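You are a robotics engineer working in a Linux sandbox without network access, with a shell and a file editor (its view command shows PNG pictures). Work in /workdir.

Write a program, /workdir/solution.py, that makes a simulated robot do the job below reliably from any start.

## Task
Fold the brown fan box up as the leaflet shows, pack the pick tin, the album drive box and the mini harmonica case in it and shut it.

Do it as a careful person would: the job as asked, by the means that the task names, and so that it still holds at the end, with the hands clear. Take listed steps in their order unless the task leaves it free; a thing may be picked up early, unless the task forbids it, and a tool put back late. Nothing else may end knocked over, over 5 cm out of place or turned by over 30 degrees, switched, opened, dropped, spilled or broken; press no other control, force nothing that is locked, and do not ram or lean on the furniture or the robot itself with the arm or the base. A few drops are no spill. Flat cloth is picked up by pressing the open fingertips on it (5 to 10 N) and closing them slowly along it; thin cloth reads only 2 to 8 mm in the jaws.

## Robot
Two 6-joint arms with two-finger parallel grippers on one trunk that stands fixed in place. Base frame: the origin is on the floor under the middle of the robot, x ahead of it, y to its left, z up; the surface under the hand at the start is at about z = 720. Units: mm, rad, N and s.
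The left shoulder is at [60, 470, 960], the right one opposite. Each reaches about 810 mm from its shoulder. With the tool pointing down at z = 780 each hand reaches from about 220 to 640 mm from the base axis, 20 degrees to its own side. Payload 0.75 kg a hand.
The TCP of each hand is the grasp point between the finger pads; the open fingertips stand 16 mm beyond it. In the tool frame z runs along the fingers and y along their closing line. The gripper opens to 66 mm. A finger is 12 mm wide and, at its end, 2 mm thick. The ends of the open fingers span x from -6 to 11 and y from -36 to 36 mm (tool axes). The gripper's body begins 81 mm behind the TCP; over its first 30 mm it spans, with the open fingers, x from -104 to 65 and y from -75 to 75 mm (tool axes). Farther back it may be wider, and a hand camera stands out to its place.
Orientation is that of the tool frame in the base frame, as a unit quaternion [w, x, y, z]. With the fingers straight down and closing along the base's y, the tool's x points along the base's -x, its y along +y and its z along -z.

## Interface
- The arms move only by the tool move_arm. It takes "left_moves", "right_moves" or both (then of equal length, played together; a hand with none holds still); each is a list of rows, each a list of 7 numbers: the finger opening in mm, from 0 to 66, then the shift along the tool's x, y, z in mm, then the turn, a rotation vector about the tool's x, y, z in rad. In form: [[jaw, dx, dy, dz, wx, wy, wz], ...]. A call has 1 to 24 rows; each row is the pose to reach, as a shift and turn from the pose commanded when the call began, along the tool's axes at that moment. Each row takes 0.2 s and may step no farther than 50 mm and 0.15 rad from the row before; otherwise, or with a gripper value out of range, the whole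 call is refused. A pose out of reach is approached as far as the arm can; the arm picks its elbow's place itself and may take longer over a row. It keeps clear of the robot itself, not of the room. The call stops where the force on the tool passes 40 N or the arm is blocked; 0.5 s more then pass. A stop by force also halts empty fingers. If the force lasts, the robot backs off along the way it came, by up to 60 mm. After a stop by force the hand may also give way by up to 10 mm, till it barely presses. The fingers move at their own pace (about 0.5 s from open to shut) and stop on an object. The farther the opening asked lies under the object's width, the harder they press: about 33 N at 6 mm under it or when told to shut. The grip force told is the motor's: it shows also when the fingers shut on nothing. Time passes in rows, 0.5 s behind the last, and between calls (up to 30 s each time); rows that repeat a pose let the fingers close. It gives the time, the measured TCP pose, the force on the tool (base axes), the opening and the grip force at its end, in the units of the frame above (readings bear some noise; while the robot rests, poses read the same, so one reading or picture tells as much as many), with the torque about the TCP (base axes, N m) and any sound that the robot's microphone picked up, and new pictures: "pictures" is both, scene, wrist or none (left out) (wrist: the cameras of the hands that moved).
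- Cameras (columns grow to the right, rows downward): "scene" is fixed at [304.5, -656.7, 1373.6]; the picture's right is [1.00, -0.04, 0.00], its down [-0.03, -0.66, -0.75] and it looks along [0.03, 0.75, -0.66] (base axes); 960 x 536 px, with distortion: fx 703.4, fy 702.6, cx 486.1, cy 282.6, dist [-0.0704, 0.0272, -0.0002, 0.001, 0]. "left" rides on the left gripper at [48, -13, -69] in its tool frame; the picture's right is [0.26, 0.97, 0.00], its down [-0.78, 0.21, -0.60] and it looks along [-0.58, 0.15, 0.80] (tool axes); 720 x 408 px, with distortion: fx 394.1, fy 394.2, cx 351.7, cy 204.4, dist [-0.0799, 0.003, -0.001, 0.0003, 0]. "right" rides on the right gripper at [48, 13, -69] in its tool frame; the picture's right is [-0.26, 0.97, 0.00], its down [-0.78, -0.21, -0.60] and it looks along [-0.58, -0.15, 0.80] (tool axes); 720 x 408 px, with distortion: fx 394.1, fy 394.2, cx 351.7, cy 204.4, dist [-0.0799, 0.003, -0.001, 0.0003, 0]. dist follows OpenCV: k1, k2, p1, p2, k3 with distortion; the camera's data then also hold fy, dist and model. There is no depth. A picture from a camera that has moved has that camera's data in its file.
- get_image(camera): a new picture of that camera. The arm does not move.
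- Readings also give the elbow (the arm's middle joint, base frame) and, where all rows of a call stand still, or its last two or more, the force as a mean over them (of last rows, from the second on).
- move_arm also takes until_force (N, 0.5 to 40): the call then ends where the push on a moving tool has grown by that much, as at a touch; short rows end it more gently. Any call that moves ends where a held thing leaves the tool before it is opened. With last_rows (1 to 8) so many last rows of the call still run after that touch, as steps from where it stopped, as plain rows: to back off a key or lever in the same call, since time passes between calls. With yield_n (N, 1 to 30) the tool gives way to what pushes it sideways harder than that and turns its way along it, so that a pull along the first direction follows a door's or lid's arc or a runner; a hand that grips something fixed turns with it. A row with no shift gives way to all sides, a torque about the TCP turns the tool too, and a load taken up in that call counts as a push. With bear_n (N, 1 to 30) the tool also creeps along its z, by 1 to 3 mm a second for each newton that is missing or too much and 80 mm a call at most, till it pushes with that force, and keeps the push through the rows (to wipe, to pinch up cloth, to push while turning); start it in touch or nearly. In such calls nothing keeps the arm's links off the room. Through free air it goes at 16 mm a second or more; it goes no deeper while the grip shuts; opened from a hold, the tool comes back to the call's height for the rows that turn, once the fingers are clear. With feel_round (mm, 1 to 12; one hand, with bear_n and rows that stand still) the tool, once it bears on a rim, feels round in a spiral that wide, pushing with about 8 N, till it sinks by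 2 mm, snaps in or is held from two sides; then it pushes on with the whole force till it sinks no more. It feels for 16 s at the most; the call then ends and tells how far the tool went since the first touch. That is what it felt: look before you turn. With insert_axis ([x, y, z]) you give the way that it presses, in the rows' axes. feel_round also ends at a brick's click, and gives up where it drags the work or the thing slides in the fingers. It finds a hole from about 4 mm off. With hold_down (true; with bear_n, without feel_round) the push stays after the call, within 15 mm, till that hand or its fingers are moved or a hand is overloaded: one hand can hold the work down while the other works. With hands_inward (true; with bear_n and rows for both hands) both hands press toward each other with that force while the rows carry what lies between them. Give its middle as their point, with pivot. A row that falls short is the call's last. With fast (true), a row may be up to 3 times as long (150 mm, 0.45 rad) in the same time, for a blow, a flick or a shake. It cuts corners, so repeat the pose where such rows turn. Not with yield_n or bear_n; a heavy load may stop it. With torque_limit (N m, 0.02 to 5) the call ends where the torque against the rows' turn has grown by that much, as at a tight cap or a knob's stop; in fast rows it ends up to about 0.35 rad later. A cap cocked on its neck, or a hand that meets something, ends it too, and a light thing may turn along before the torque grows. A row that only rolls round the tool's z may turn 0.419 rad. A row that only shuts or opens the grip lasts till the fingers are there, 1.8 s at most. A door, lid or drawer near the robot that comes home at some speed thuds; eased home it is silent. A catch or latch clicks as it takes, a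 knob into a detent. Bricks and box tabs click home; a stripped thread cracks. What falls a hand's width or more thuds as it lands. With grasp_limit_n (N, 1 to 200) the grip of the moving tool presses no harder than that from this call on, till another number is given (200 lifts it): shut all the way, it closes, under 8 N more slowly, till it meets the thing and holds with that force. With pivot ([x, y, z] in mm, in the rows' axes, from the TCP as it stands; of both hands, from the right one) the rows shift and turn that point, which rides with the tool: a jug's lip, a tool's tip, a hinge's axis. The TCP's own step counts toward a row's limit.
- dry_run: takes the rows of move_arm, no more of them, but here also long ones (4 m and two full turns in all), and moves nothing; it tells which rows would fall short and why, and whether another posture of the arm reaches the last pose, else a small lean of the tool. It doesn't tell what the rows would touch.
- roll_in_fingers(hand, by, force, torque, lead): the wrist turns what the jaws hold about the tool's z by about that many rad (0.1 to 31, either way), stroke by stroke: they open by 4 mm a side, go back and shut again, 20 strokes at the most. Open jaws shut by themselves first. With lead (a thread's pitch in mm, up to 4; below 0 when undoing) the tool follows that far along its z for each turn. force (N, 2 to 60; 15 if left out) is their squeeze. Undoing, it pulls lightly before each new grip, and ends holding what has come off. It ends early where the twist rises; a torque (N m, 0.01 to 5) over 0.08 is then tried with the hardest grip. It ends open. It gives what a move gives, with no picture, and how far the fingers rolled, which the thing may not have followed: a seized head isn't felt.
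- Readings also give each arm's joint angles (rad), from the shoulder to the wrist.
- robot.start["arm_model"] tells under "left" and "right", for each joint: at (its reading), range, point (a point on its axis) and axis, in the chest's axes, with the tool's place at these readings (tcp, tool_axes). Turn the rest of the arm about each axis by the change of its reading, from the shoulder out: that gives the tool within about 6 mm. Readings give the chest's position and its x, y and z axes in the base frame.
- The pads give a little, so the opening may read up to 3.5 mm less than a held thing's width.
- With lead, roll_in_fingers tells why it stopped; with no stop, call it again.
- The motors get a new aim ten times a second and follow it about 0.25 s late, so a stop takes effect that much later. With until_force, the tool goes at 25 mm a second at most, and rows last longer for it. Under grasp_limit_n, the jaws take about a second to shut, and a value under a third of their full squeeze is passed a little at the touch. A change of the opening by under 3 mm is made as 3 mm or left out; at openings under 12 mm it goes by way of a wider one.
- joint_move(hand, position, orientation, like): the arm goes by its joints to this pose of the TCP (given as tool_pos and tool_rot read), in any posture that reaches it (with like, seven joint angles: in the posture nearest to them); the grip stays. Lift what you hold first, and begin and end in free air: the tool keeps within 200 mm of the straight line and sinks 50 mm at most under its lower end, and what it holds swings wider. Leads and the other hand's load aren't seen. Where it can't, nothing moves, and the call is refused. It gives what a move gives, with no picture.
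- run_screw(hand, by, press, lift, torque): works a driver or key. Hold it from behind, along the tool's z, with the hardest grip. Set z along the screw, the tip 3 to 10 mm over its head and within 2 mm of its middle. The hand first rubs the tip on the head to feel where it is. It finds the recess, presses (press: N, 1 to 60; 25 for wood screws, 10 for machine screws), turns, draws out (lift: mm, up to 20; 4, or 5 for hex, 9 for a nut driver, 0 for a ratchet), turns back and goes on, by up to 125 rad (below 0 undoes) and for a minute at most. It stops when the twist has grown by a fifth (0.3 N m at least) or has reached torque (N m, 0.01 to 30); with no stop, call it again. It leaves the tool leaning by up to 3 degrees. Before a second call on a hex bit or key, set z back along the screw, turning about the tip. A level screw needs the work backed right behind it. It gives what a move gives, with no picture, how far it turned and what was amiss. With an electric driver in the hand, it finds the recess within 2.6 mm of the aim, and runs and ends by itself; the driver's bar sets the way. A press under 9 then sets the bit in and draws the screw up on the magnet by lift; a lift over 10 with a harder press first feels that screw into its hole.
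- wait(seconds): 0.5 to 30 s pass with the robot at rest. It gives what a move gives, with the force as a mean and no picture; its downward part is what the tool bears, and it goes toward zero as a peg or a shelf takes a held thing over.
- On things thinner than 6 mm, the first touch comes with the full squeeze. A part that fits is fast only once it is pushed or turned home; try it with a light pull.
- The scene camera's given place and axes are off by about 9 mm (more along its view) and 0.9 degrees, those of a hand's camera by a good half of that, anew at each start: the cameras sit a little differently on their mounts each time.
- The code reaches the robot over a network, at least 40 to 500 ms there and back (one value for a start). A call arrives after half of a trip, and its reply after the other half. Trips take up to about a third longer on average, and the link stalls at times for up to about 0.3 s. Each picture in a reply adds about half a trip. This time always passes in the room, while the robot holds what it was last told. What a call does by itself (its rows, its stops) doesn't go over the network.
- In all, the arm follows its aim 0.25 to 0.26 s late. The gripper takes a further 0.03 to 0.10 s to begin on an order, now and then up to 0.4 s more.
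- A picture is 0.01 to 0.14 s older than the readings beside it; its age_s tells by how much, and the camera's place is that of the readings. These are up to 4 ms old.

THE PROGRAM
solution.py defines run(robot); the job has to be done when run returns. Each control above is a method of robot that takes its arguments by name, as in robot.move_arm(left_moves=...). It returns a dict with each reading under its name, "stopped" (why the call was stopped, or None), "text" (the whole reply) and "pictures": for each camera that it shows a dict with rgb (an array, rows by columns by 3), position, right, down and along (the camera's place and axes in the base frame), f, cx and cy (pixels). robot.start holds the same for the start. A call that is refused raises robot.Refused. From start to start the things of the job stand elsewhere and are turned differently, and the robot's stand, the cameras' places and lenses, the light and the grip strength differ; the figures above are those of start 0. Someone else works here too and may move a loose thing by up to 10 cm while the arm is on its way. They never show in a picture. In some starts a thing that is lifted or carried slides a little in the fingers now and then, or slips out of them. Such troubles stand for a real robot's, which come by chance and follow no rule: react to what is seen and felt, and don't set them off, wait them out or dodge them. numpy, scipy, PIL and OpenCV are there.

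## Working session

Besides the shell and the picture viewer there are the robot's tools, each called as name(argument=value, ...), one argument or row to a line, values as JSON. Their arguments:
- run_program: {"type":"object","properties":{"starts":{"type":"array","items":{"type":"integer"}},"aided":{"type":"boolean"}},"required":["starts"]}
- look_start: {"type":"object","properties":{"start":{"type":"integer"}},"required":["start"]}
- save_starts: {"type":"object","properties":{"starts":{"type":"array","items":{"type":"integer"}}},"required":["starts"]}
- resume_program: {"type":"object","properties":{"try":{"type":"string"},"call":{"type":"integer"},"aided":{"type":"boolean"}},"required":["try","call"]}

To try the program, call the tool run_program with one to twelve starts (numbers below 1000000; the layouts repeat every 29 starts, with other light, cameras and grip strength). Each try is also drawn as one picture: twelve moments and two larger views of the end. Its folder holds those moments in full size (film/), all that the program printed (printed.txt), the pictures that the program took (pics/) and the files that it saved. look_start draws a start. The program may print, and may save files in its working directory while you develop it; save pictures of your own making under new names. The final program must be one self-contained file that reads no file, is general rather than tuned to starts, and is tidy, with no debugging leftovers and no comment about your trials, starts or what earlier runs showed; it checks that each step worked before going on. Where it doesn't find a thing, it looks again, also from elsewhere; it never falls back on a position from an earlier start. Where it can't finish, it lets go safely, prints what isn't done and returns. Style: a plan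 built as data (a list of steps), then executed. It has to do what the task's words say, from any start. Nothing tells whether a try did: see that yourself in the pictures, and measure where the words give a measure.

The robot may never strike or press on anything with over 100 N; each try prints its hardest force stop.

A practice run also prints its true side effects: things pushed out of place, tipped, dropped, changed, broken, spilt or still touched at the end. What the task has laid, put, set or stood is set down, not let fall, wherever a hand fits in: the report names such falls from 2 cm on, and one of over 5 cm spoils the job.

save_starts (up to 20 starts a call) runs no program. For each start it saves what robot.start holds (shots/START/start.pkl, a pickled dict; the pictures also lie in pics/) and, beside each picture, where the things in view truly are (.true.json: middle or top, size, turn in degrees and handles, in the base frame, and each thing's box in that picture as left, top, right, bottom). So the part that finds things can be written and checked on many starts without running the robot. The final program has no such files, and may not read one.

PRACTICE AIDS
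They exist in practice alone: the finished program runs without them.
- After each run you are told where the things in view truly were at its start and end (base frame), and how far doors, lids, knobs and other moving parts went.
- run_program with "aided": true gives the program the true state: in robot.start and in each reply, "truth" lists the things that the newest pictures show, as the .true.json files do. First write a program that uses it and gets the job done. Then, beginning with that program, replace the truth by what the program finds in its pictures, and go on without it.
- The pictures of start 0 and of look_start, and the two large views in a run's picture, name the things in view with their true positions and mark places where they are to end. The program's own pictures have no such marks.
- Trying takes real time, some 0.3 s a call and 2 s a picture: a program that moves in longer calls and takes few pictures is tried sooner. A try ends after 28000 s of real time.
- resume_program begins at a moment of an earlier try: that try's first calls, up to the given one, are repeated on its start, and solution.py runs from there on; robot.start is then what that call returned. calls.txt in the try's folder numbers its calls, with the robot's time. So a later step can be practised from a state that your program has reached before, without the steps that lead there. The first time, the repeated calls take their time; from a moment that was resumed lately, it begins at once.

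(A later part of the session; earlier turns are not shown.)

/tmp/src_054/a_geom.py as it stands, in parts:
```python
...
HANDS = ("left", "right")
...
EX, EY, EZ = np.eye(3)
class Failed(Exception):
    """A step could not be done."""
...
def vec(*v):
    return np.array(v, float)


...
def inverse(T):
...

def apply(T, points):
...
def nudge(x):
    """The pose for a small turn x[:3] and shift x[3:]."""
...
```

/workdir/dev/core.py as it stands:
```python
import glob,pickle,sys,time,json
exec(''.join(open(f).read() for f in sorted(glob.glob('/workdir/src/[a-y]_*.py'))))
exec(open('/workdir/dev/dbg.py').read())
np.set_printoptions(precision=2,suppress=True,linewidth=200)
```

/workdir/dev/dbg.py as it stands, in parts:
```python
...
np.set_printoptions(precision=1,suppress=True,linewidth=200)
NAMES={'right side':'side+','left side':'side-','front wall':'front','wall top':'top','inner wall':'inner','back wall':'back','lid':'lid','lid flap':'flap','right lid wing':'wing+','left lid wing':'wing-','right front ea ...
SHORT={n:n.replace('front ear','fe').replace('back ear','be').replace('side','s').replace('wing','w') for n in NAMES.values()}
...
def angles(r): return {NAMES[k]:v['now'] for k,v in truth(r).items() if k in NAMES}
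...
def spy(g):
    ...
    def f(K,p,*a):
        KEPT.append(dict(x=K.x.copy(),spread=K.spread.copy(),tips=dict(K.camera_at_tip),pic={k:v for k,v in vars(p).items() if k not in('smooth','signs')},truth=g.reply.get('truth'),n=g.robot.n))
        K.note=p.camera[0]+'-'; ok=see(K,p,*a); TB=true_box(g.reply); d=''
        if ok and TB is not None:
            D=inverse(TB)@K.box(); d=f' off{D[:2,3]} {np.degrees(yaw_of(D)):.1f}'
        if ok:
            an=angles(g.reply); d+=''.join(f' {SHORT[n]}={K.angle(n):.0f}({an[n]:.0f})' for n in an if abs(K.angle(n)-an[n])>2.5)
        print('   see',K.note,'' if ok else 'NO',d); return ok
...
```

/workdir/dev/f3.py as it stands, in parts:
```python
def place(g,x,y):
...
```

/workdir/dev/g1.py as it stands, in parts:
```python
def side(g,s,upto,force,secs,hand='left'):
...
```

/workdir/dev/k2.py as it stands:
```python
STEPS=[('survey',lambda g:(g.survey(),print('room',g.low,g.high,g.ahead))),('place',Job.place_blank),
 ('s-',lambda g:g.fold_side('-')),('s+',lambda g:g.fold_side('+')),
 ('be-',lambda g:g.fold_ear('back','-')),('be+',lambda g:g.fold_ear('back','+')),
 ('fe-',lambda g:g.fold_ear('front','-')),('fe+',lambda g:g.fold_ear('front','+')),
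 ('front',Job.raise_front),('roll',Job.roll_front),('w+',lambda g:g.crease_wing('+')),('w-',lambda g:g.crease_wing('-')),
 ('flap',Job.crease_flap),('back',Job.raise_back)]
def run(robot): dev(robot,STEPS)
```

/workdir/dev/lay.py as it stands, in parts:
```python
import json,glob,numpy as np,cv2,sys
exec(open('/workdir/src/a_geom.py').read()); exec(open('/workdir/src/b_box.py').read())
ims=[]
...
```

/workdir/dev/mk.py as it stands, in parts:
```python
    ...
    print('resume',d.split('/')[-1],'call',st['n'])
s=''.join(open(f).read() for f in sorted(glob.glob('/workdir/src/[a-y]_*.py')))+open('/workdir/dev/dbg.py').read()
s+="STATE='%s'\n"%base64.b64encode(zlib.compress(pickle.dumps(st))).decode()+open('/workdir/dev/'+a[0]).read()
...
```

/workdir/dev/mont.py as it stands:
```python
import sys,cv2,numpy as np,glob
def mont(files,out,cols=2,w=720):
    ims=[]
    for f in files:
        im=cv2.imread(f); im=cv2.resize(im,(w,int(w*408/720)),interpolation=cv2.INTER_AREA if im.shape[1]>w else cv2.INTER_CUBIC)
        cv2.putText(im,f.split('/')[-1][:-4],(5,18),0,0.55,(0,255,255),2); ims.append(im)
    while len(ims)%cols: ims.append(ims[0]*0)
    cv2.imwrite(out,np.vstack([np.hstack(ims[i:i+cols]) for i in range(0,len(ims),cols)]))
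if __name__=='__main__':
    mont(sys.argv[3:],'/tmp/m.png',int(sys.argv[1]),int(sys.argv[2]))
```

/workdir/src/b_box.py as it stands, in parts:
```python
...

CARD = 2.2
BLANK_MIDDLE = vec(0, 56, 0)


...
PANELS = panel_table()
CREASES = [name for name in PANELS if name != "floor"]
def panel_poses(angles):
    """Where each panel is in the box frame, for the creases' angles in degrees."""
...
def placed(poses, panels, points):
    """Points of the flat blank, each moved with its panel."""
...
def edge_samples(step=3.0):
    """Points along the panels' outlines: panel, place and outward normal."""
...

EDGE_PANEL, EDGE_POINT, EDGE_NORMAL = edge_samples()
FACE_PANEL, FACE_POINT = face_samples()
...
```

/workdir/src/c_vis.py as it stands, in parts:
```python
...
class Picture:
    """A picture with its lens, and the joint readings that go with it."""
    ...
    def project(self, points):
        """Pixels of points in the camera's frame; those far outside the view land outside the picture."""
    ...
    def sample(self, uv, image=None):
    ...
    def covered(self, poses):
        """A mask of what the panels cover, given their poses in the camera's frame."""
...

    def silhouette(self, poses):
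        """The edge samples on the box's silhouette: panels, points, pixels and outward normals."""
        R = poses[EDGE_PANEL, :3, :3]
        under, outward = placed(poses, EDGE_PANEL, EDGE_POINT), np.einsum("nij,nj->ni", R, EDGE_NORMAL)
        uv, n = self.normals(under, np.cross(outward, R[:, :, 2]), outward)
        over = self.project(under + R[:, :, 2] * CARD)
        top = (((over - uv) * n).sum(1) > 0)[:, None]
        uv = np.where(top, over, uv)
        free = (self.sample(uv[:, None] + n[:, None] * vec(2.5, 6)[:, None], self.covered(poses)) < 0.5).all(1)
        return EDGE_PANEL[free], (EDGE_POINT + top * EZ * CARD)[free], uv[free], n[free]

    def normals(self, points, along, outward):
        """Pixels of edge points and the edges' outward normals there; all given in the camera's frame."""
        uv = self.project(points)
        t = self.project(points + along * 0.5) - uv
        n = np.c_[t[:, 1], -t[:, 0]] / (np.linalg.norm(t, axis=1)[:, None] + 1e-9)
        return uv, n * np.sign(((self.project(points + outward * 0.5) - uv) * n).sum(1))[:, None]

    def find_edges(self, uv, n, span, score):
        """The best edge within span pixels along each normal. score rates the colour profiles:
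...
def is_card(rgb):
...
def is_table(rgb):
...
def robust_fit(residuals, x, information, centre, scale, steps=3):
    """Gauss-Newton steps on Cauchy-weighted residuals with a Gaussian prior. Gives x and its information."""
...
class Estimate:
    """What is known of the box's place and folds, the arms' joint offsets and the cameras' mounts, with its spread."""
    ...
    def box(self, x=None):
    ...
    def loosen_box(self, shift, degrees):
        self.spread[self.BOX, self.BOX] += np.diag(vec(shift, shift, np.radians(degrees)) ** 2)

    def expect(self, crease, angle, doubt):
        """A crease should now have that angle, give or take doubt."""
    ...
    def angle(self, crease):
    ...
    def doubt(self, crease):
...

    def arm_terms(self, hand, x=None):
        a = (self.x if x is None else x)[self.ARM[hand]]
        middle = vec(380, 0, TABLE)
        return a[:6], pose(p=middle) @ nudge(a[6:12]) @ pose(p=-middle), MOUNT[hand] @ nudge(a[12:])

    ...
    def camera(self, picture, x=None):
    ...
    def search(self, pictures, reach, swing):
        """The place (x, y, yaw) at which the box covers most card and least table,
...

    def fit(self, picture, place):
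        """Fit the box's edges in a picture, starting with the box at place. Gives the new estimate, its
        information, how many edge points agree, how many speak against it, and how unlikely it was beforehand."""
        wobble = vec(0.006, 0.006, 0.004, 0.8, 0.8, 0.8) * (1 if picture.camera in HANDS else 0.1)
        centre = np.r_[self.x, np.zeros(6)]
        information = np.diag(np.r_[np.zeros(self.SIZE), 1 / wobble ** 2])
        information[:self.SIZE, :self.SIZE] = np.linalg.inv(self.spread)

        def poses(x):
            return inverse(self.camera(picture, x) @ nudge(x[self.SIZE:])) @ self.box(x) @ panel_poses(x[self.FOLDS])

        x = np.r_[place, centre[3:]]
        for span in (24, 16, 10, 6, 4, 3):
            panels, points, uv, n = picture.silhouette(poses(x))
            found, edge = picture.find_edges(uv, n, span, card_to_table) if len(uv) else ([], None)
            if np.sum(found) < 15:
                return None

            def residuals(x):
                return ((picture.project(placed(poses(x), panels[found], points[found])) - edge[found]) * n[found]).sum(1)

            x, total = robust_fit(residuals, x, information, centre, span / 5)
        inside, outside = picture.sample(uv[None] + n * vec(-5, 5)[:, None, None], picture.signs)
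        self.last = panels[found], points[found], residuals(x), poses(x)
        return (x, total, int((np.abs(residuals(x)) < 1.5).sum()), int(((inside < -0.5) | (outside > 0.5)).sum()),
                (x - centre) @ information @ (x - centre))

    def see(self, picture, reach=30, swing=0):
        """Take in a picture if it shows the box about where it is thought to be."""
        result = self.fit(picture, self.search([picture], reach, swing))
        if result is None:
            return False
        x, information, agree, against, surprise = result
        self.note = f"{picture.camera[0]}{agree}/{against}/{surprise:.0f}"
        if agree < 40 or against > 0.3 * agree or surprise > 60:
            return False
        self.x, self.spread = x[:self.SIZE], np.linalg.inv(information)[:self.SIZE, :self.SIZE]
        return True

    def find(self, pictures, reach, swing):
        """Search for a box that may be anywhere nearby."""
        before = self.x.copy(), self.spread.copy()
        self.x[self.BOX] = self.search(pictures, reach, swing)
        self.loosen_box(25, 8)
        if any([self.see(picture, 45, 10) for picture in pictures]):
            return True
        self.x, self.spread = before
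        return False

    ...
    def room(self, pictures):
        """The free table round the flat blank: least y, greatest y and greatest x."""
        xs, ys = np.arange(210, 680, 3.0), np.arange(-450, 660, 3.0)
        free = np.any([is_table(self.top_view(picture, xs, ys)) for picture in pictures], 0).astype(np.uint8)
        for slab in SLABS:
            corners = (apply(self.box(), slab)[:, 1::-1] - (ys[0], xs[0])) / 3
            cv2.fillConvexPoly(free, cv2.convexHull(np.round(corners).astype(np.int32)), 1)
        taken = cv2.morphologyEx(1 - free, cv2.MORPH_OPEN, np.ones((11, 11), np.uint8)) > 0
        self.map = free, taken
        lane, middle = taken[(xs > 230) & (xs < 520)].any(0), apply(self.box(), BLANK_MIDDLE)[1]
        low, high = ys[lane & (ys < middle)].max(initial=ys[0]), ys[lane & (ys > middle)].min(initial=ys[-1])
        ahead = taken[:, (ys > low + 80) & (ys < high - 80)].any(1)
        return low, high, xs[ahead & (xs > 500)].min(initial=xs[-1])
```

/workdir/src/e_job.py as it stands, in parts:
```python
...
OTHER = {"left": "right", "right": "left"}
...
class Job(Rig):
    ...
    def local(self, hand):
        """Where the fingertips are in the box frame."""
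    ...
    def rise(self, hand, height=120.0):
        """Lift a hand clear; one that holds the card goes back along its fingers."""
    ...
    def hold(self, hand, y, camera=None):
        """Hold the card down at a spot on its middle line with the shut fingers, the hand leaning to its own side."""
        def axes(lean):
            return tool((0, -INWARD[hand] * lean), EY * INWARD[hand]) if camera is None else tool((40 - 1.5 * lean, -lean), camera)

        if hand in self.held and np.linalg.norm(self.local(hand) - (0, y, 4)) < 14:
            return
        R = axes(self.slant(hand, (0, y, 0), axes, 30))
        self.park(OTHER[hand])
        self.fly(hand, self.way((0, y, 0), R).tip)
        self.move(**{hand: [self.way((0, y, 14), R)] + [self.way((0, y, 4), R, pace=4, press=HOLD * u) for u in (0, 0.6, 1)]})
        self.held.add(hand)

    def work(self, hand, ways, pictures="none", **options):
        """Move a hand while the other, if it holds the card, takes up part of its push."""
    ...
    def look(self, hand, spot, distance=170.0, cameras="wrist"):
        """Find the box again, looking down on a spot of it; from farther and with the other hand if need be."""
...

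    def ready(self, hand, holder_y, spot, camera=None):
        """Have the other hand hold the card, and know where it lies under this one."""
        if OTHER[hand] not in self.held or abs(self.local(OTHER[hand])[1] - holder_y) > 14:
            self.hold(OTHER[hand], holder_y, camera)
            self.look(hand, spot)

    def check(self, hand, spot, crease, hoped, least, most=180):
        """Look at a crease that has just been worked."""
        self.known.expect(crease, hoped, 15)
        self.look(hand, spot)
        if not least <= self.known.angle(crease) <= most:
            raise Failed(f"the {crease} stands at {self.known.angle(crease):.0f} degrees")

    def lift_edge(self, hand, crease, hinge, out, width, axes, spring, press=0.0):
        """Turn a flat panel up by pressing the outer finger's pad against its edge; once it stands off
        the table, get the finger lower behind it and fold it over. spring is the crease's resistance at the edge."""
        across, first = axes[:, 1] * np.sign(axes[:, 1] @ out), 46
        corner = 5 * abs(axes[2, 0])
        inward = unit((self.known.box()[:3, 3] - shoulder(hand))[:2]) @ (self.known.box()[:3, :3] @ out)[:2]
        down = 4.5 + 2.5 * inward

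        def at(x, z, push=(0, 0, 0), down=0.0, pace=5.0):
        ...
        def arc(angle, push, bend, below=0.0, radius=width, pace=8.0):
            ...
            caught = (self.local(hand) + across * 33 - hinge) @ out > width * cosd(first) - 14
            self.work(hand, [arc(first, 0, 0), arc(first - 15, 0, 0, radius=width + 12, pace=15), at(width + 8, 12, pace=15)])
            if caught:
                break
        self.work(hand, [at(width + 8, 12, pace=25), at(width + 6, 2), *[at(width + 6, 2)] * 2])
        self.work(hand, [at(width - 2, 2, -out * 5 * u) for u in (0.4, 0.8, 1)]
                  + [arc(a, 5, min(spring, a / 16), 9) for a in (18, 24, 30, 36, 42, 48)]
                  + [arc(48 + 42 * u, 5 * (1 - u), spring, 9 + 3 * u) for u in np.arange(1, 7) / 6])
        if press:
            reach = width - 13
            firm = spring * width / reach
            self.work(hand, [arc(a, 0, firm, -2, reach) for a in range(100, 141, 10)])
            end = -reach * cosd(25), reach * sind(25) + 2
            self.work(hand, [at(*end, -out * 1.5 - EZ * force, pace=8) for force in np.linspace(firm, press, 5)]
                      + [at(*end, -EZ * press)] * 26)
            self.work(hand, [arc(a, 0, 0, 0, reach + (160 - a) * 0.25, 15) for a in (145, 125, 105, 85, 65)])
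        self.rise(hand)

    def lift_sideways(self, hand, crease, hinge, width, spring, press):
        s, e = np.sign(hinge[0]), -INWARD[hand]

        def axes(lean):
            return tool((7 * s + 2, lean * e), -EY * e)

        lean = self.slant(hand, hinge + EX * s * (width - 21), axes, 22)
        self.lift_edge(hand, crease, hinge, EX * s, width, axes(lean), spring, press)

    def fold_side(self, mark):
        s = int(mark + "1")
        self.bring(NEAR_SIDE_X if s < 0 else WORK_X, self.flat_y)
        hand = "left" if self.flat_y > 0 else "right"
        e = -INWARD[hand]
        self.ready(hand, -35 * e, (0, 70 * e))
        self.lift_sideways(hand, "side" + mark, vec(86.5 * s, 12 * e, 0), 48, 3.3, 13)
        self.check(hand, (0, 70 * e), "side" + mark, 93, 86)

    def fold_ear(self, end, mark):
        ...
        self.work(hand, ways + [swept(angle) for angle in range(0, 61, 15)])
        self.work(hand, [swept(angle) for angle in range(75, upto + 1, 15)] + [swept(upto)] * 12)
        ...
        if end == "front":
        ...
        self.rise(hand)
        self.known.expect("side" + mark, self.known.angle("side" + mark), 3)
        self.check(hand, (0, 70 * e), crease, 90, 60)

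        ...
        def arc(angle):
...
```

```bash
cd /workdir/runs/057_start0/pics && rm -f /tmp/m.png && python ../../../dev/mont.py 2 720 169_left.png 185_left.png 192_right.png 194_scene.png
```

```text
(no output)
```

View /tmp/m.png

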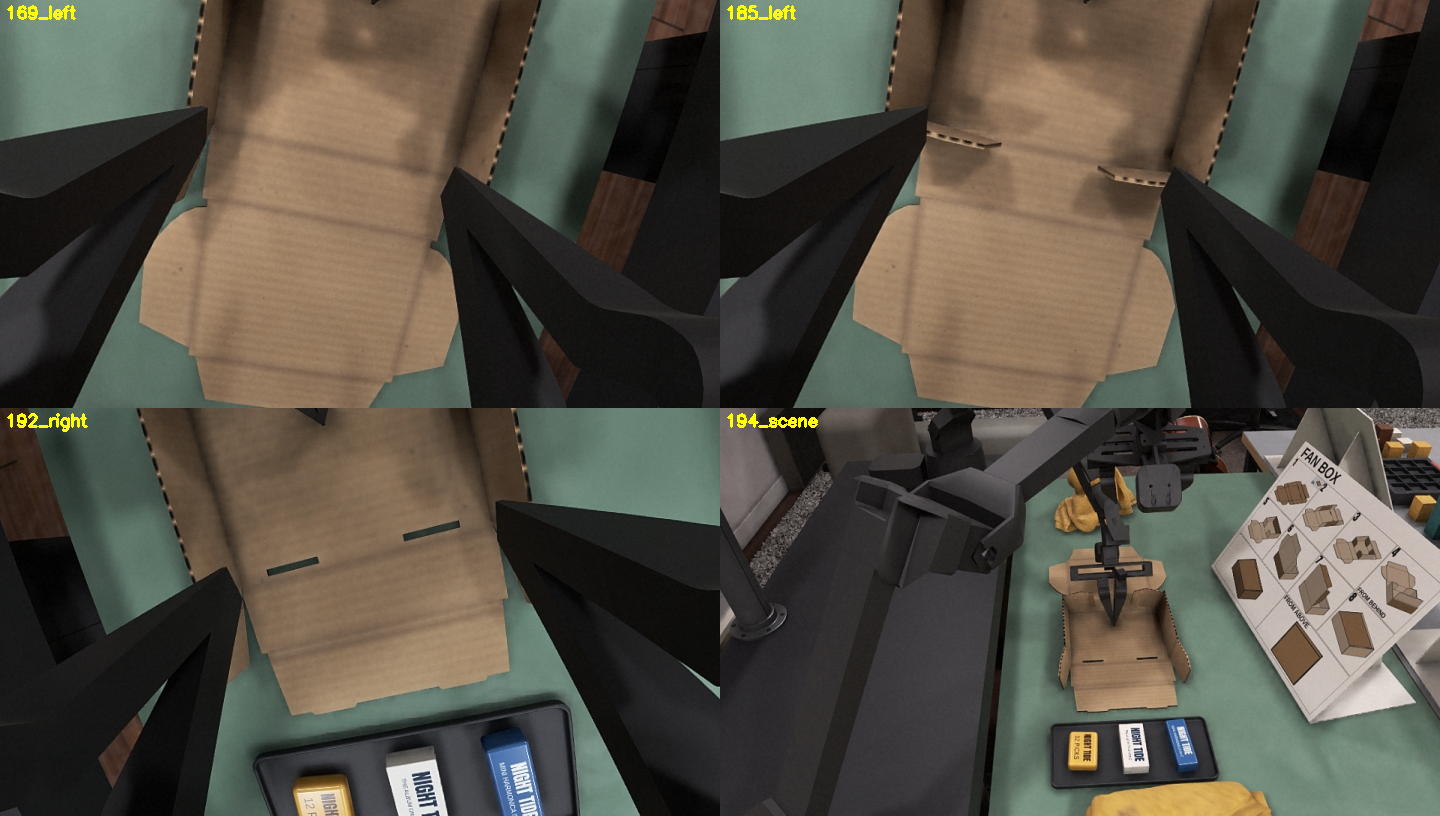

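```bash
cd /workdir/runs && ls -d 05* && ls 054*/pics | grep -v json | tr '\n' ' '; ls 053*/pics | grep -v json | tr '\n' ' '; ls 052*/pics | grep -v json | tr '\n' ' '
```

```text
050_start17
051_start17
052_start17
053_start17
054_start17
055_start0
056_start0
057_start0
199_scene.png 201_right.png 204_right.png 207_right.png 210_right.png 213_right.png 216_right.png 218_right.png 222_right.png 225_right.png 233_left.png 234_right.png 236_right.png 237_left.png 243_scene.png 180_scene.png 198_scene.png 179_scene.png 
```

```bash
cd /workdir/runs/054_start17/pics && rm -f /tmp/m.png && python ../../../dev/mont.py 2 640 201_right.png 204_right.png 225_right.png 233_left.png 237_left.png 243_scene.png
```

```text
(no output)
```

View /tmp/m.png

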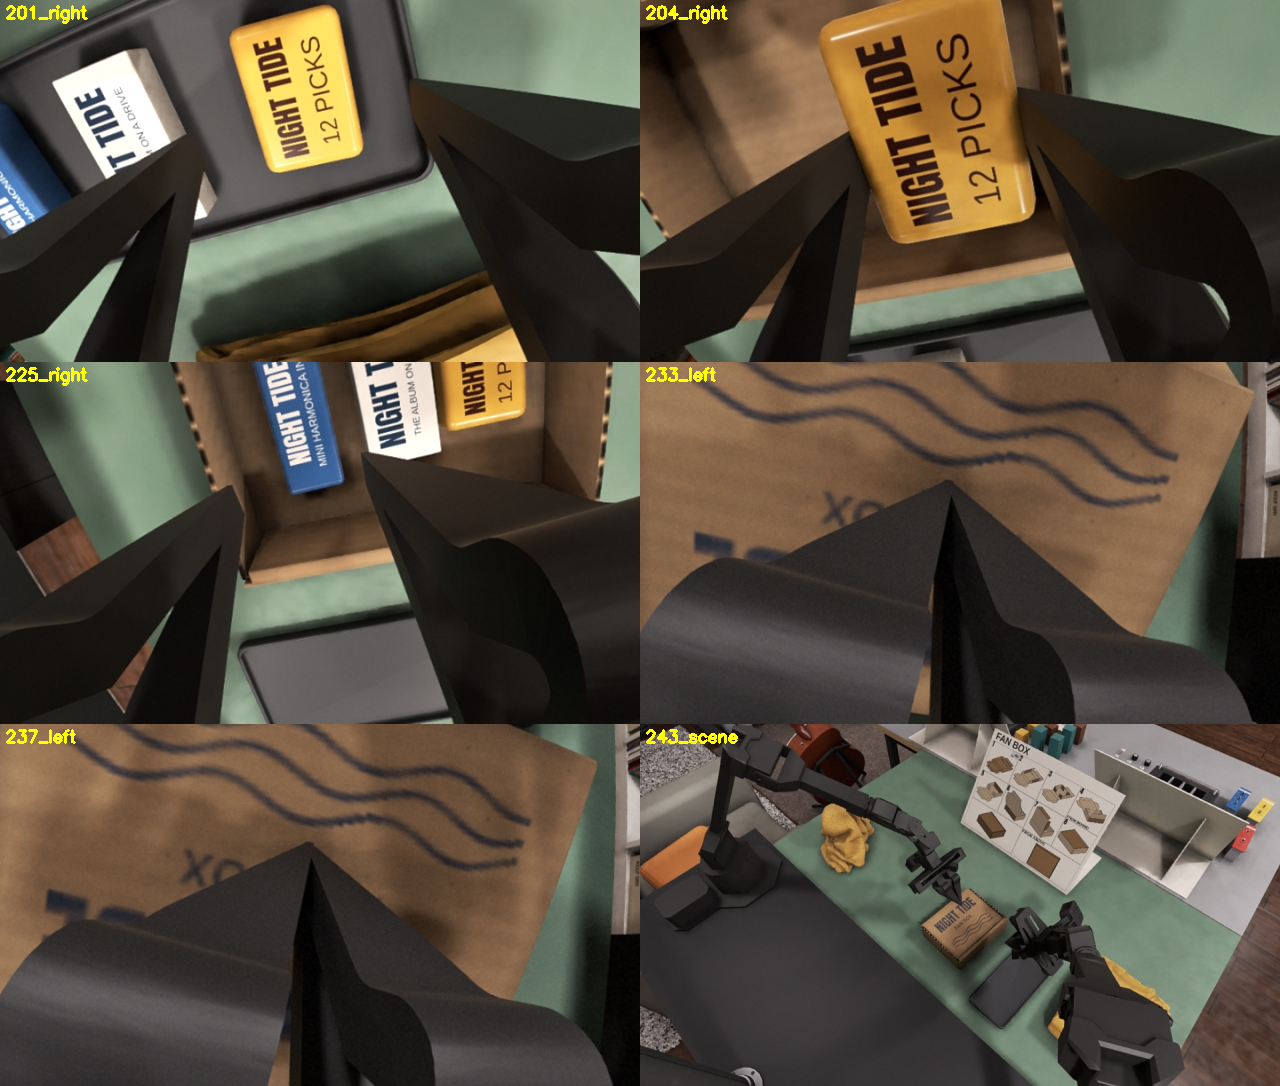

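```bash
cd /workdir/dev && cat > kept.py <<'EOF'
from core import *
def load(run):
    out=[]
    for k in pickle.load(open(glob.glob(f'/workdir/runs/{run}*/kept.pkl')[0],'rb')):
        p=Picture.__new__(Picture); vars(p).update(k['pic'])
        p.smooth=cv2.GaussianBlur(p.rgb.astype(np.float32),(0,0),0.7); p.signs=is_card(p.smooth).astype(np.float32)-is_table(p.smooth)
        K=Estimate(); K.x,K.spread,K.camera_at_tip=k['x'].copy(),k['spread'].copy(),k['tips']
        out.append((k['n'],p,K,{'truth':k['truth']}))
    return out
def draw(p,K,out=None):
    im=np.ascontiguousarray(p.rgb[...,::-1]).copy()
    P=inverse(K.camera(p))@K.box()@panel_poses(K.x[K.FOLDS])
    uv=p.project(placed(P,EDGE_PANEL,EDGE_POINT+EZ*1.1))
    for u,v in uv: cv2.circle(im,(int(u*8),int(v*8)),6,(0,0,255),-1,cv2.LINE_AA,3)
    if out: cv2.imwrite(out,im)
    return im
EOF
cat > d1.py <<'EOF'
from kept import *
D=load('057')
for n,p,K,r in D:
    if n not in (137,144,151,157) or p.camera=='scene': continue
    for c,a in angles(r).items(): K.expect(c,a,2)
    print(n,K.see(p),K.note)
    P=inverse(K.camera(p))@K.box()@panel_poses(K.x[K.FOLDS])
    for name,x,y0,y1 in (('side+',134.5,-65,65),('side-',-134.5,-65,65),('back ear+',133,66,100),('back ear-',-133,66,100)):
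        i=list(PANELS).index(name); s=np.arange(y0,y1,0.5); best=(0,)
        for dz in np.arange(-4,6,0.5):
            v=p.sample(p.project(apply(P[i],np.c_[s*0+x,s,s*0+dz]))[None])[0,:,0]; ok=v>0
            if ok.sum()<40: continue
            for per in np.arange(5,11,0.05):
                w=v[ok]-v[ok].mean(); c=np.sum(w*np.exp(2j*np.pi*s[ok]/per))/v[ok].sum()
                best=max(best,(round(abs(c),3),dz,round(per,2),round(np.angle(c),2),ok.sum()))
        print('  ',name,*best)
EOF
python d1.py
```

```text
137 True l170/0/2
   side+ 0.354 1.0 9.65 -0.66 132
   side- 0.373 0.0 9.65 0.39 220
   back ear+ 0.046 -2.5 10.95 2.9 68
   back ear- 0.064 5.5 9.15 1.86 68
137 True l171/0/1
   side+ 0.359 1.0 9.65 -0.74 132
   side- 0.368 0.0 9.65 0.34 221
   back ear+ 0.047 -2.5 10.95 2.79 68
   back ear- 0.062 5.5 9.2 1.52 68
144 True l156/0/1
   side+ 0.366 1.5 9.6 -0.75 129
   side- 0.376 -0.5 9.6 0.39 219
   back ear+ 0.067 -3.5 8.85 -2.32 68
   back ear- 0.219 3.0 10.05 -2.0 68
151 True l170/0/1
   side+ 0.36 1.0 9.55 -0.39 127
   side- 0.349 0.5 9.6 0.47 221
   back ear+ 0.24 2.0 10.95 -2.54 68
   back ear- 0.151 0.5 10.95 -1.49 68
157 True r133/0/2
   side+ 0.364 0.5 9.65 -0.06 112
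   side- 0.37 0.5 9.75 0.88 224
   back ear+ 0
   back ear- 0
157 False r17/106/2
   side+ 0.047 -4.0 10.45 -0.19 239
   side- 0.028 -1.0 10.95 -0.81 260
   back ear+ 0
   back ear- 0.075 3.0 10.3 0.25 68
```

```bash
cd /workdir && python - <<'EOF'
import re
p='src/b_box.py'; s=open(p).read()
s=s.replace('''EDGE_PANEL, EDGE_POINT, EDGE_NORMAL = edge_samples()''','''def fluted_edge(crease):
    """Points along a panel's outermost edge, where the flutes show as dark dashes; in three lines side by side."""
    corners = np.array(PANELS[crease][3])
    (x, first), (_, last) = corners[np.abs(corners[:, 0]) == np.abs(corners[:, 0]).max()]
    return np.array([[(x, y, z) for y in np.arange(min(first, last), max(first, last))] for z in (-0.2, 1.1, 2.4)])


EDGE_PANEL, EDGE_POINT, EDGE_NORMAL = edge_samples()''')
s=s.replace("CARD = 2.2\n","CARD = 2.2\nFLUTE = 9.65\n")
open(p,'w').write(s)

p='src/c_vis.py'; s=open(p).read()
s=s.replace('''    def normals(self, points, along, outward):''','''    def dashes(self, lines):
        """How strongly the flutes show along the best of these lines, whose points are 1 mm apart."""
        red = np.nan_to_num(self.sample(self.project(lines))[..., 0])
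        wave = np.exp(2j * np.pi * np.arange(red.shape[1]) / FLUTE)
        level = cv2.blur(red, (10, 1))
        return (np.abs(((red - level) / np.maximum(level, 50)) @ wave) ** 2).max() / len(wave)

    def normals(self, points, along, outward):''')
s=s.replace('''        self.spread[self.BOX, self.BOX] += np.diag(vec(shift, shift, np.radians(degrees)) ** 2)
''','''        """The box may have moved by so much, and what is folded may have given a little."""
        self.spread[self.BOX, self.BOX] += np.diag(vec(shift, shift, np.radians(degrees)) ** 2)
        for crease in CREASES:
            if abs(self.angle(crease)) > 5:
                self.expect(crease, self.angle(crease), max(self.doubt(crease), 2.5))
''')
s=s.replace('''    def arm_terms(self, hand, x=None):''','''    def sure(self, panel):
        return panel == "floor" or self.doubt(panel) < 6 and self.sure(PANELS[panel][0])

    def arm_terms(self, hand, x=None):''')
a=s.index('    def fit(self, picture, place):'); b=s.index('    def find(self, pictures, reach, swing):')
s=s[:a]+'''    def fit(self, picture, place):
        """Fit the edges of the panels that are not in doubt, starting with the box at place. Gives the box's
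        pose in the camera's frame and takes the fit in; or None where the picture does not bear it out."""
        wobble = vec(0.006, 0.006, 0.004, 0.8, 0.8, 0.8) * (1 if picture.camera in HANDS else 0.1)
        centre = np.r_[self.x, np.zeros(6)]
        information = np.diag(np.r_[np.zeros(self.SIZE), 1 / wobble ** 2])
        information[:self.SIZE, :self.SIZE] = np.linalg.inv(self.spread)
        sure = np.array([self.sure(panel) for panel in PANELS])

        def view(x):
            return inverse(self.camera(picture, x) @ nudge(x[self.SIZE:])) @ self.box(x)

        def residuals(x):
            moved = placed(view(x) @ panel_poses(x[self.FOLDS]), panels[found], points[found])
            return ((picture.project(moved) - edge[found]) * n[found]).sum(1)

        x = np.r_[place, centre[3:]]
        for span in (24, 16, 10, 6, 4, 3):
            panels, points, uv, n = picture.silhouette(view(x) @ panel_poses(x[self.FOLDS]), sure)
            found, edge = picture.find_edges(uv, n, span, card_to_table) if len(uv) else ([], None)
            if np.sum(found) < 15:
                return None
            x, total = robust_fit(residuals, x, information, centre, span / 5)
        inside, outside = picture.sample(uv[None] + n * vec(-5, 5)[:, None, None], picture.signs)
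        agree, against = (np.abs(residuals(x)) < 1.5).sum(), ((inside < -0.5) | (outside > 0.5)).sum()
        surprise = (x - centre) @ information @ (x - centre)
        self.note = f"{picture.camera[0]}{agree}/{against}/{surprise:.0f}"
        if agree < 35 or against > 0.35 * agree or surprise > 60:
            return None
        self.x, self.spread = x[:self.SIZE], np.linalg.inv(total)[:self.SIZE, :self.SIZE]
        return view(x)

    def measure(self, picture, view, crease):
        """Try a crease at all angles: its panels should cover card, not table, and show flutes at their edge."""
        k, folds = CREASES.index(crease), self.x[self.FOLDS].copy()
        angles, rating = np.arange(-70.0 * ("ear" in crease), 140, 1.5), []
        pixel = (view[2, 3] / picture.focal[0]) ** 2
        for folds[k] in angles:
            poses = view @ panel_poses(folds)
            flutes = picture.dashes(apply(poses[k + 1], fluted_edge(crease))) if crease[-1] in "+-" else 0
            rating.append(np.vdot(picture.covered(poses), picture.signs - 0.05) * pixel / 60 + 4 * flutes)
        rating = np.array(rating) - 2 * np.log1p(((angles - self.angle(crease)) / self.doubt(crease)) ** 2 / 3)
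        best, weights = angles[rating.argmax()], np.exp(rating - rating.max())
        self.expect(crease, best, np.sqrt(np.average((angles - best) ** 2, weights=weights) + 4))

    def see(self, picture, reach=30, swing=0):
        """Take in a picture if it shows the box about where it is thought to be."""
        view = self.fit(picture, self.search([picture], reach, swing))
        for crease in CREASES:
            if view is not None and picture.camera in HANDS and self.doubt(crease) >= 6:
                self.measure(picture, view, crease)
        return view is not None

'''+s[b:]
s=s.replace('''    def silhouette(self, poses):
        """The edge samples on the box's silhouette: panels, points, pixels and outward normals."""''','''    def silhouette(self, poses, wanted):
        """The wanted panels' edge samples on the box's silhouette: panels, points, pixels and outward normals."""''')
s=s.replace('''self.covered(poses)) < 0.5).all(1)
''','''self.covered(poses)) < 0.5).all(1)
        free &= wanted[EDGE_PANEL]
''')
s=s.replace("        self.map = free, taken\n","")
open(p,'w').write(s)
EOF
cd dev && cat > d2.py <<'EOF'
from kept import *
D=load('057')
for n,p,K,r in D:
    if n<100 or p.camera=='scene' or n>165: continue
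    an=angles(r); K.x[:3]=[378.5,53,0.01]
    for c,a in an.items():
        if abs(a)>3: K.expect(c,a+(15 if 'side' in c else -20),25)
    t=time.time(); K.note=''; ok=K.see(p)
    print(n,ok,K.note,f'{time.time()-t:.1f}s',*[f'{SHORT[c]}={K.angle(c):.0f}±{K.doubt(c):.0f}({a:.0f})' for c,a in an.items() if abs(a)>3])
EOF
python d2.py
```

```text
109 True l132/0/22 0.5s s-=88±2(86) fe-=-34±30(-14) be-=-37±35(-14)
118 True l167/7/4 0.5s s-=88±2(86) be-=-14±3(-14) fe-=-13±3(-14)
123 True l124/0/1 0.5s s-=87±2(86) fe-=-34±30(-14) be-=-13±37(-14)
137 True l105/0/1 0.8s s-=84±2(86) s+=88±2(86) fe-=-34±30(-14) fe+=-34±30(-14) be-=-38±38(-14) be+=-13±36(-14)
137 True l105/0/1 0.8s s-=84±2(86) s+=88±2(86) fe-=-34±30(-14) fe+=-34±30(-14) be-=-38±38(-14) be+=-13±36(-14)
144 True l101/0/1 0.8s s-=81±2(80) s+=88±2(86) fe-=-34±30(-14) fe+=-34±30(-14) be-=83±25(84) be+=-40±35(-14)
151 True l114/0/0 0.8s s-=82±2(80) s+=78±2(78) fe-=-34±30(-14) fe+=-34±30(-14) be-=64±25(84) be+=92±28(87)
157 True r66/1/3 0.8s be-=65±31(84) be+=66±31(87) s-=80±2(80) s+=80±2(78) fe-=-14±13(-14) fe+=-42±39(-14)
157 True r66/1/3 0.8s be-=65±31(84) be+=66±31(87) s-=80±2(80) s+=80±2(78) fe-=-14±13(-14) fe+=-38±38(-14)
159 True r71/7/2 0.8s be-=65±19(84) be+=66±31(87) s-=81±2(80) s+=80±2(78) fe-=-14±3(-14) fe+=-14±3(-14)
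159 True r72/7/2 0.8s be-=66±19(84) be+=66±31(87) s-=81±2(80) s+=80±2(78) fe-=-14±3(-14) fe+=-14±3(-14)
163 True l137/7/8 0.8s s+=80±2(78) fe+=-14±3(-14) be+=77±16(87) s-=82±2(80) fe-=-14±3(-14) be-=78±15(84)
163 True l137/7/7 0.8s s+=80±2(78) fe+=-14±3(-14) be+=77±16(87) s-=82±2(80) fe-=-14±3(-14) be-=77±15(84)
```

```bash
cd /workdir && python - <<'EOF'
p='src/c_vis.py'; s=open(p).read()
s=s.replace('''        self.expect(crease, best, np.sqrt(np.average((angles - best) ** 2, weights=weights) + 4))
''','''        doubt = np.sqrt(np.average((angles - best) ** 2, weights=weights) + 4)
        if doubt < min(12, self.doubt(crease)):
            self.expect(crease, best, doubt)
''')
open(p,'w').write(s)
p='src/e_job.py'; s=open(p).read()
a=s.index('    def ready(self'); b=s.index('    def lift_edge(')
s=s[:a]+'''    def ready(self, hand, holder_y, spot, camera=None):
        """Have the other hand hold the card, and know where it lies under this one."""
        for _ in range(4):
            if OTHER[hand] in self.held and np.linalg.norm(self.local(OTHER[hand]) - (0, holder_y, 4)) < 14:
                return
            self.hold(OTHER[hand], holder_y, camera)
            self.look(hand, spot)
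        raise Failed("the box will not keep still")

    def check(self, hand, spot, crease, hoped, least):
        """Look at a crease that has just been worked."""
        self.known.expect(crease, hoped, 25)
        for distance in (170, 260):
            self.look(hand, spot, distance)
            if self.known.doubt(crease) < 12:
                break
        if self.known.angle(crease) < least:
            raise Failed(f"the {crease} stands at {self.known.angle(crease):.0f} degrees")

'''+s[b:]
s=s.replace('''        if hand in self.held and np.linalg.norm(self.local(hand) - (0, y, 4)) < 14:
            return
        R = axes(''','''        R = axes(''')
a=s.index('        if press:\n'); b=s.index('    def lift_sideways')
s=s[:a]+'''        if press:
            self.work(hand, [arc(a, 0, spring * 1.2, -2, width - 11) for a in range(100, 141, 10)])
            for _ in range(8):
                spoke = self.local(hand) + across * 33 - hinge - EZ * (corner + 3)
                reached = np.degrees(np.arctan2(spoke[2], spoke @ out))
                self.work(hand, [arc(np.clip(reached + 6, 140, 164), 0, press, -3, width - 9)] * 3)
            self.work(hand, [arc(a, 0, 0, 0, width - 10 + (164 - a) * 0.25, 15) for a in range(144, 60, -20)])
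        self.rise(hand)

'''+s[b:]
s=s.replace('''vec(86.5 * s, 12 * e, 0), 48, 3.3, 13)
''','''vec(86.5 * s, 12 * e, 0), 48, 3.3, 12)
        for end in ("front", "back"):
            self.known.expect(f"{end} ear{mark}", -40, 20)
''')
s=s.replace('''        self.known.expect("side" + mark, self.known.angle("side" + mark), 3)
        self.check(hand, (0, 70 * e), crease, 90, 60)''','''        self.known.expect("side" + mark, self.known.angle("side" + mark), 10)
        self.check(hand, (50 * s, 75 * e), crease, 85, 65)''')
open(p,'w').write(s)
p='dev/dbg.py'; s=open(p).read()
s=s.replace("f' {SHORT[n]}={K.angle(n):.0f}({an[n]:.0f})' for n in an if abs(K.angle(n)-an[n])>2.5","f' {SHORT[n]}={K.angle(n):.0f}±{K.doubt(n):.0f}({an[n]:.0f})' for n in an if abs(K.angle(n)-an[n])>3.5")
open(p,'w').write(s)
EOF
python dev/mk.py k2.py 057 s-
```

```text
resume 057_start0 call 90
```

resume_program(
  try="057_start0",
  call=90,
  aided=true,
)

```text
start 0: the program ran to its end; ended at 544 s after 180 calls; force stops 0; side effects: fan box lid is still touched; picture: runs/058_start0/film.png
truly, at the start (base frame, mm): brown fan box middle [345.0, 195.0, 721.0], turned 152.0 degrees; pick tin middle [312.0, -200.0, 732.0], turned -94.0 degrees; brown fan box inside top [344.0, 193.0, 723.0], turned 152.0 degrees; album drive box middle [386.0, -200.0, 733.0], turned -90.0 degrees; mini harmonica case middle [456.0, -200.0, 734.0], turned -86.0 degrees; merchandise tray middle [384.0, -200.0, 725.0], turned -90.0 degrees; folded tour t-shirt middle [431.0, -391.0, 772.0], turned -90.0 degrees; folded tour t-shirt middle [427.0, -389.0, 751.0], turned -89.0 degrees; brown fan box back wall middle [301.0, 113.0, 721.0], turned to -0.0 degrees (shut 90.0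, open 0.0); brown fan box left lid wing middle [346.0, -15.0, 721.0], turned to 0.0 degrees (shut 90.0, open 0.0); folded tour t-shirt middle [427.0, -395.0, 730.0], turned -91.0 degrees; brown fan box right back ear middle [204.0, 166.0, 721.0], turned to 0.0 degrees (shut 90.0, open 0.0); brown fan box left back ear middle [398.0, 61.0, 721.0], turned to 0.0 degrees (shut 90.0, open 0.0); brown fan box right side middle [248.0, 247.0, 721.0], turned to 0.0 degrees (shut 90.0, open 0.0); brown fan box left side middle [443.0, 143.0, 721.0], turned to -0.0 degrees (shut 90.0, open 0.0); brown fan box lid middle [259.0, 35.0, 721.0], turned to -0.0 degrees (shut 90.0, open 0.0)
truly, at the end (base frame, mm): brown fan box middle [382.0, -18.0, 722.0], turned 1.0 degrees; pick tin middle [312.0, -200.0, 732.0], turned -94.0 degrees; brown fan box inside top [382.0, -16.0, 723.0], turned 1.0 degrees; album drive box middle [386.0, -200.0, 733.0], turned -90.0 degrees; mini harmonica case middle [456.0, -200.0, 734.0], turned -86.0 degrees; brown fan box back wall middle [381.0, 75.0, 721.0], turned to -0.1 degrees (shut 90.0, open 0.0); brown fan box lid middle [380.0, 163.0, 721.0], turned to 0.1 degrees (shut 90.0, open 0.0); brown fan box right back ear middle [440.0, 50.0, 745.0], turned to 87.0 degrees (shut 90.0, open 0.0); brown fan box left back ear middle [321.0, 49.0, 745.0], turned to 85.3 degrees (shut 90.0, open 0.0); brown fan box right lid wing middle [464.0, 167.0, 739.0], turned to 81.0 degrees (shut 90.0, open 0.0); brown fan box left lid wing middle [280.0, 165.0, 722.0], turned to 0.4 degrees (shut 90.0, open 0.0); brown fan box lid flap middle [379.0, 247.0, 722.0], turned to 0.2 degrees (shut 90.0, open 0.0); brown fan box right side middle [468.0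, -17.0, 746.0], turned to 90.5 degrees (shut 90.0, open 0.0); brown fan box left side middle [295.0, -19.0, 746.0], turned to 90.2 degrees (shut 90.0, open 0.0); brown fan box inner wall middle [382.0, -80.0, 747.0], turned to 98.8 degrees (shut 90.0, open 0.0); brown fan box wall top middle [383.0, -84.0, 770.0], turned to 80.2 degrees (shut 90.0, open 0.0)
truly, parts that move: brown fan box back wall turns from 90 (shut) to 0 (open) degrees: -0 at the start, -1.4 to 0.4 on the way, -0.1 at the end; brown fan box left lid wing turns from 90 (shut) to 0 (open) degrees: 0 at the start, 0 to 0.5 on the way, 0.4 at the end; brown fan box right back ear turns from 90 (shut) to 0 (open) degrees: 0 at the start, -78.9 to 87.4 on the way, 87 at the end; brown fan box left back ear turns from 90 (shut) to 0 (open) degrees: 0 at the start, -78.6 to 156.1 on the way, 85.3 at the end; brown fan box right side turns from 90 (shut) to 0 (open) degrees: 0 at the start, -0.1 to 161 on the way, 90.5 at the end; brown fan box left side turns from 90 (shut) to 0 (open) degrees: -0 at the start, -0.1 to 160.8 on the way, 90.2 at the end; brown fan box lid turns from 90 (shut) to 0 (open) degrees: -0 at the start, -0.5 to 0.2 on the way, 0.1 at the end; brown fan box lid flap turns from 90 (shut) to 0 (open) degrees: 0 at the start, 0 to 0.2 on the way, 0.2 at the end
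 F[ 2 -2 -5] w0 | front=41 box[ -6 -27] -1 
   see l217/0/2   off[-4.2 -1. ] 0.4 inner=0±5(13) top=11±2(1)
   see r73/0/2   off[-5.5 -4. ] 0.0 inner=1±3(13) top=10±2(1)
220 r [ -5 -91  76] e[-5  4  2] F[-4 -5  1] w45 | inner=15 top=3 front=82 fe-=89 fe+=89 
221 r [-11 -52  38] e[-11   2  -5] F[-6 -3  6] w45 | top=74 inner=32 front=87 
222 r [ -6 -50  16] e[-6  2 -6] F[-5 -8  8] w35 | inner=43 front=90 top=98 
223 r [ -7 -51   3] e[-7  3  0] F[-1 -3 27] w33 | inner=51 
224 r [ -7 -53   5] e[-7  2 -2] F[-6 -9 -9] w35 | front=88 top=97 
225 r [ -6 -58   6] e[-6  5 -2] F[ 7 11 -1] w21 | inner=80 top=85 
226 r [ -6 -64   5] e[-6  1 -2] F[ 7 10  0] w8 | front=90 inner=109 top=71 
228 r [ -7 -74   4] e[-7 -3 -1] F[ 6 19 -3] w22 | inner=101 top=80 
229 r [  1 -67  66] e[ 1 -2  0] F[ 7  8 -3] w28 | inner=100 
   see r113/0/1   off[-5.5 -2.6] 0.4 fe+=85±25(90) fe-=85±25(90)
   see r182/3/2   off[-4.4 -1.4] 0.3 fe+=85±25(90) fe-=85±25(90)
== w+ @ 234
239 r [ -1 -65  26] e[-1  0 -1] F[ 1 -1  6] w8 | back=-1 box[4 3] -0 tilt 2 heard: click, click 
241 r [ -1 -65  26] e[-1  0 -1] F[ 3  3 -3] w30 | back=-0 
   see l303/1/2   off[-3.9 -3.2] 0.6 fe+=85±25(90) fe-=85±25(90)
   see l128/0/3   off[-6.2 -0.2] 0.3
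254 l [ 73 203  38] e[-4  5  2] F[13  1  1] w66 | w+=53 box[9 1] 1 
255 l [ 99 196  20] e[ 1 -2  1] F[-6  2  3] w66 | w+=23 box[9 1] 1 
257 l [ 43 196  35] e[-6 -2  0] F[11 -3 -5] w66 | w+=102 box[9 1] 1 
258 l [ 22 197  29] e[-5 -1  1] F[ 6 -1  1] w66 | w+=142 box[9 1] 1 
259 l [ -2 194  15] e[-24  -4 -10] F[ 0 -1  2] w66 | w+=83 box[9 1] 1 
260 l [  0 196   8] e[-20  -2 -10] F[ 0 -1  6] w65 | w+=81 box[9 1] 1 
   see l105/0/3   off[-8.  -0.2] 0.2
, in dev
    snap(name); print('==',name,'@',tap.n); f(g)
                                            ~^^^
  File "solution.py", line 1371, in <lambda>
    ('front',Job.raise_front),('roll',Job.roll_front),('w+',lambda g:g.crease_wing('+')),('w-',lambda g:g.crease_wing('-')),
                                                                     ~~~~~~~~~~~~~^^^^^
  File "solution.py", line 1203, in crease_wing
    self.check("left", (0, 225), "wing" + mark, 97, 86)
    ~~~~~~~~~~^^^^^^^^^^^^^^^^^^^^^^^^^^^^^^^^^^^^^^^^^
  File "solution.py", line 1025, in check
    raise Failed(f"the {crease} stands at {self.known.angle(crease):.0f} degrees")
<run_path>.Failed: the wing+ stands at 81 degrees

{'s-': 90, 'fe-': 89, 'be-': 86, 's+': 91, 'be+': 87, 'fe+': 89, 'inner': 100, 'top': 80, 'front': 90, 'back': 0, 'w+': 81}
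```

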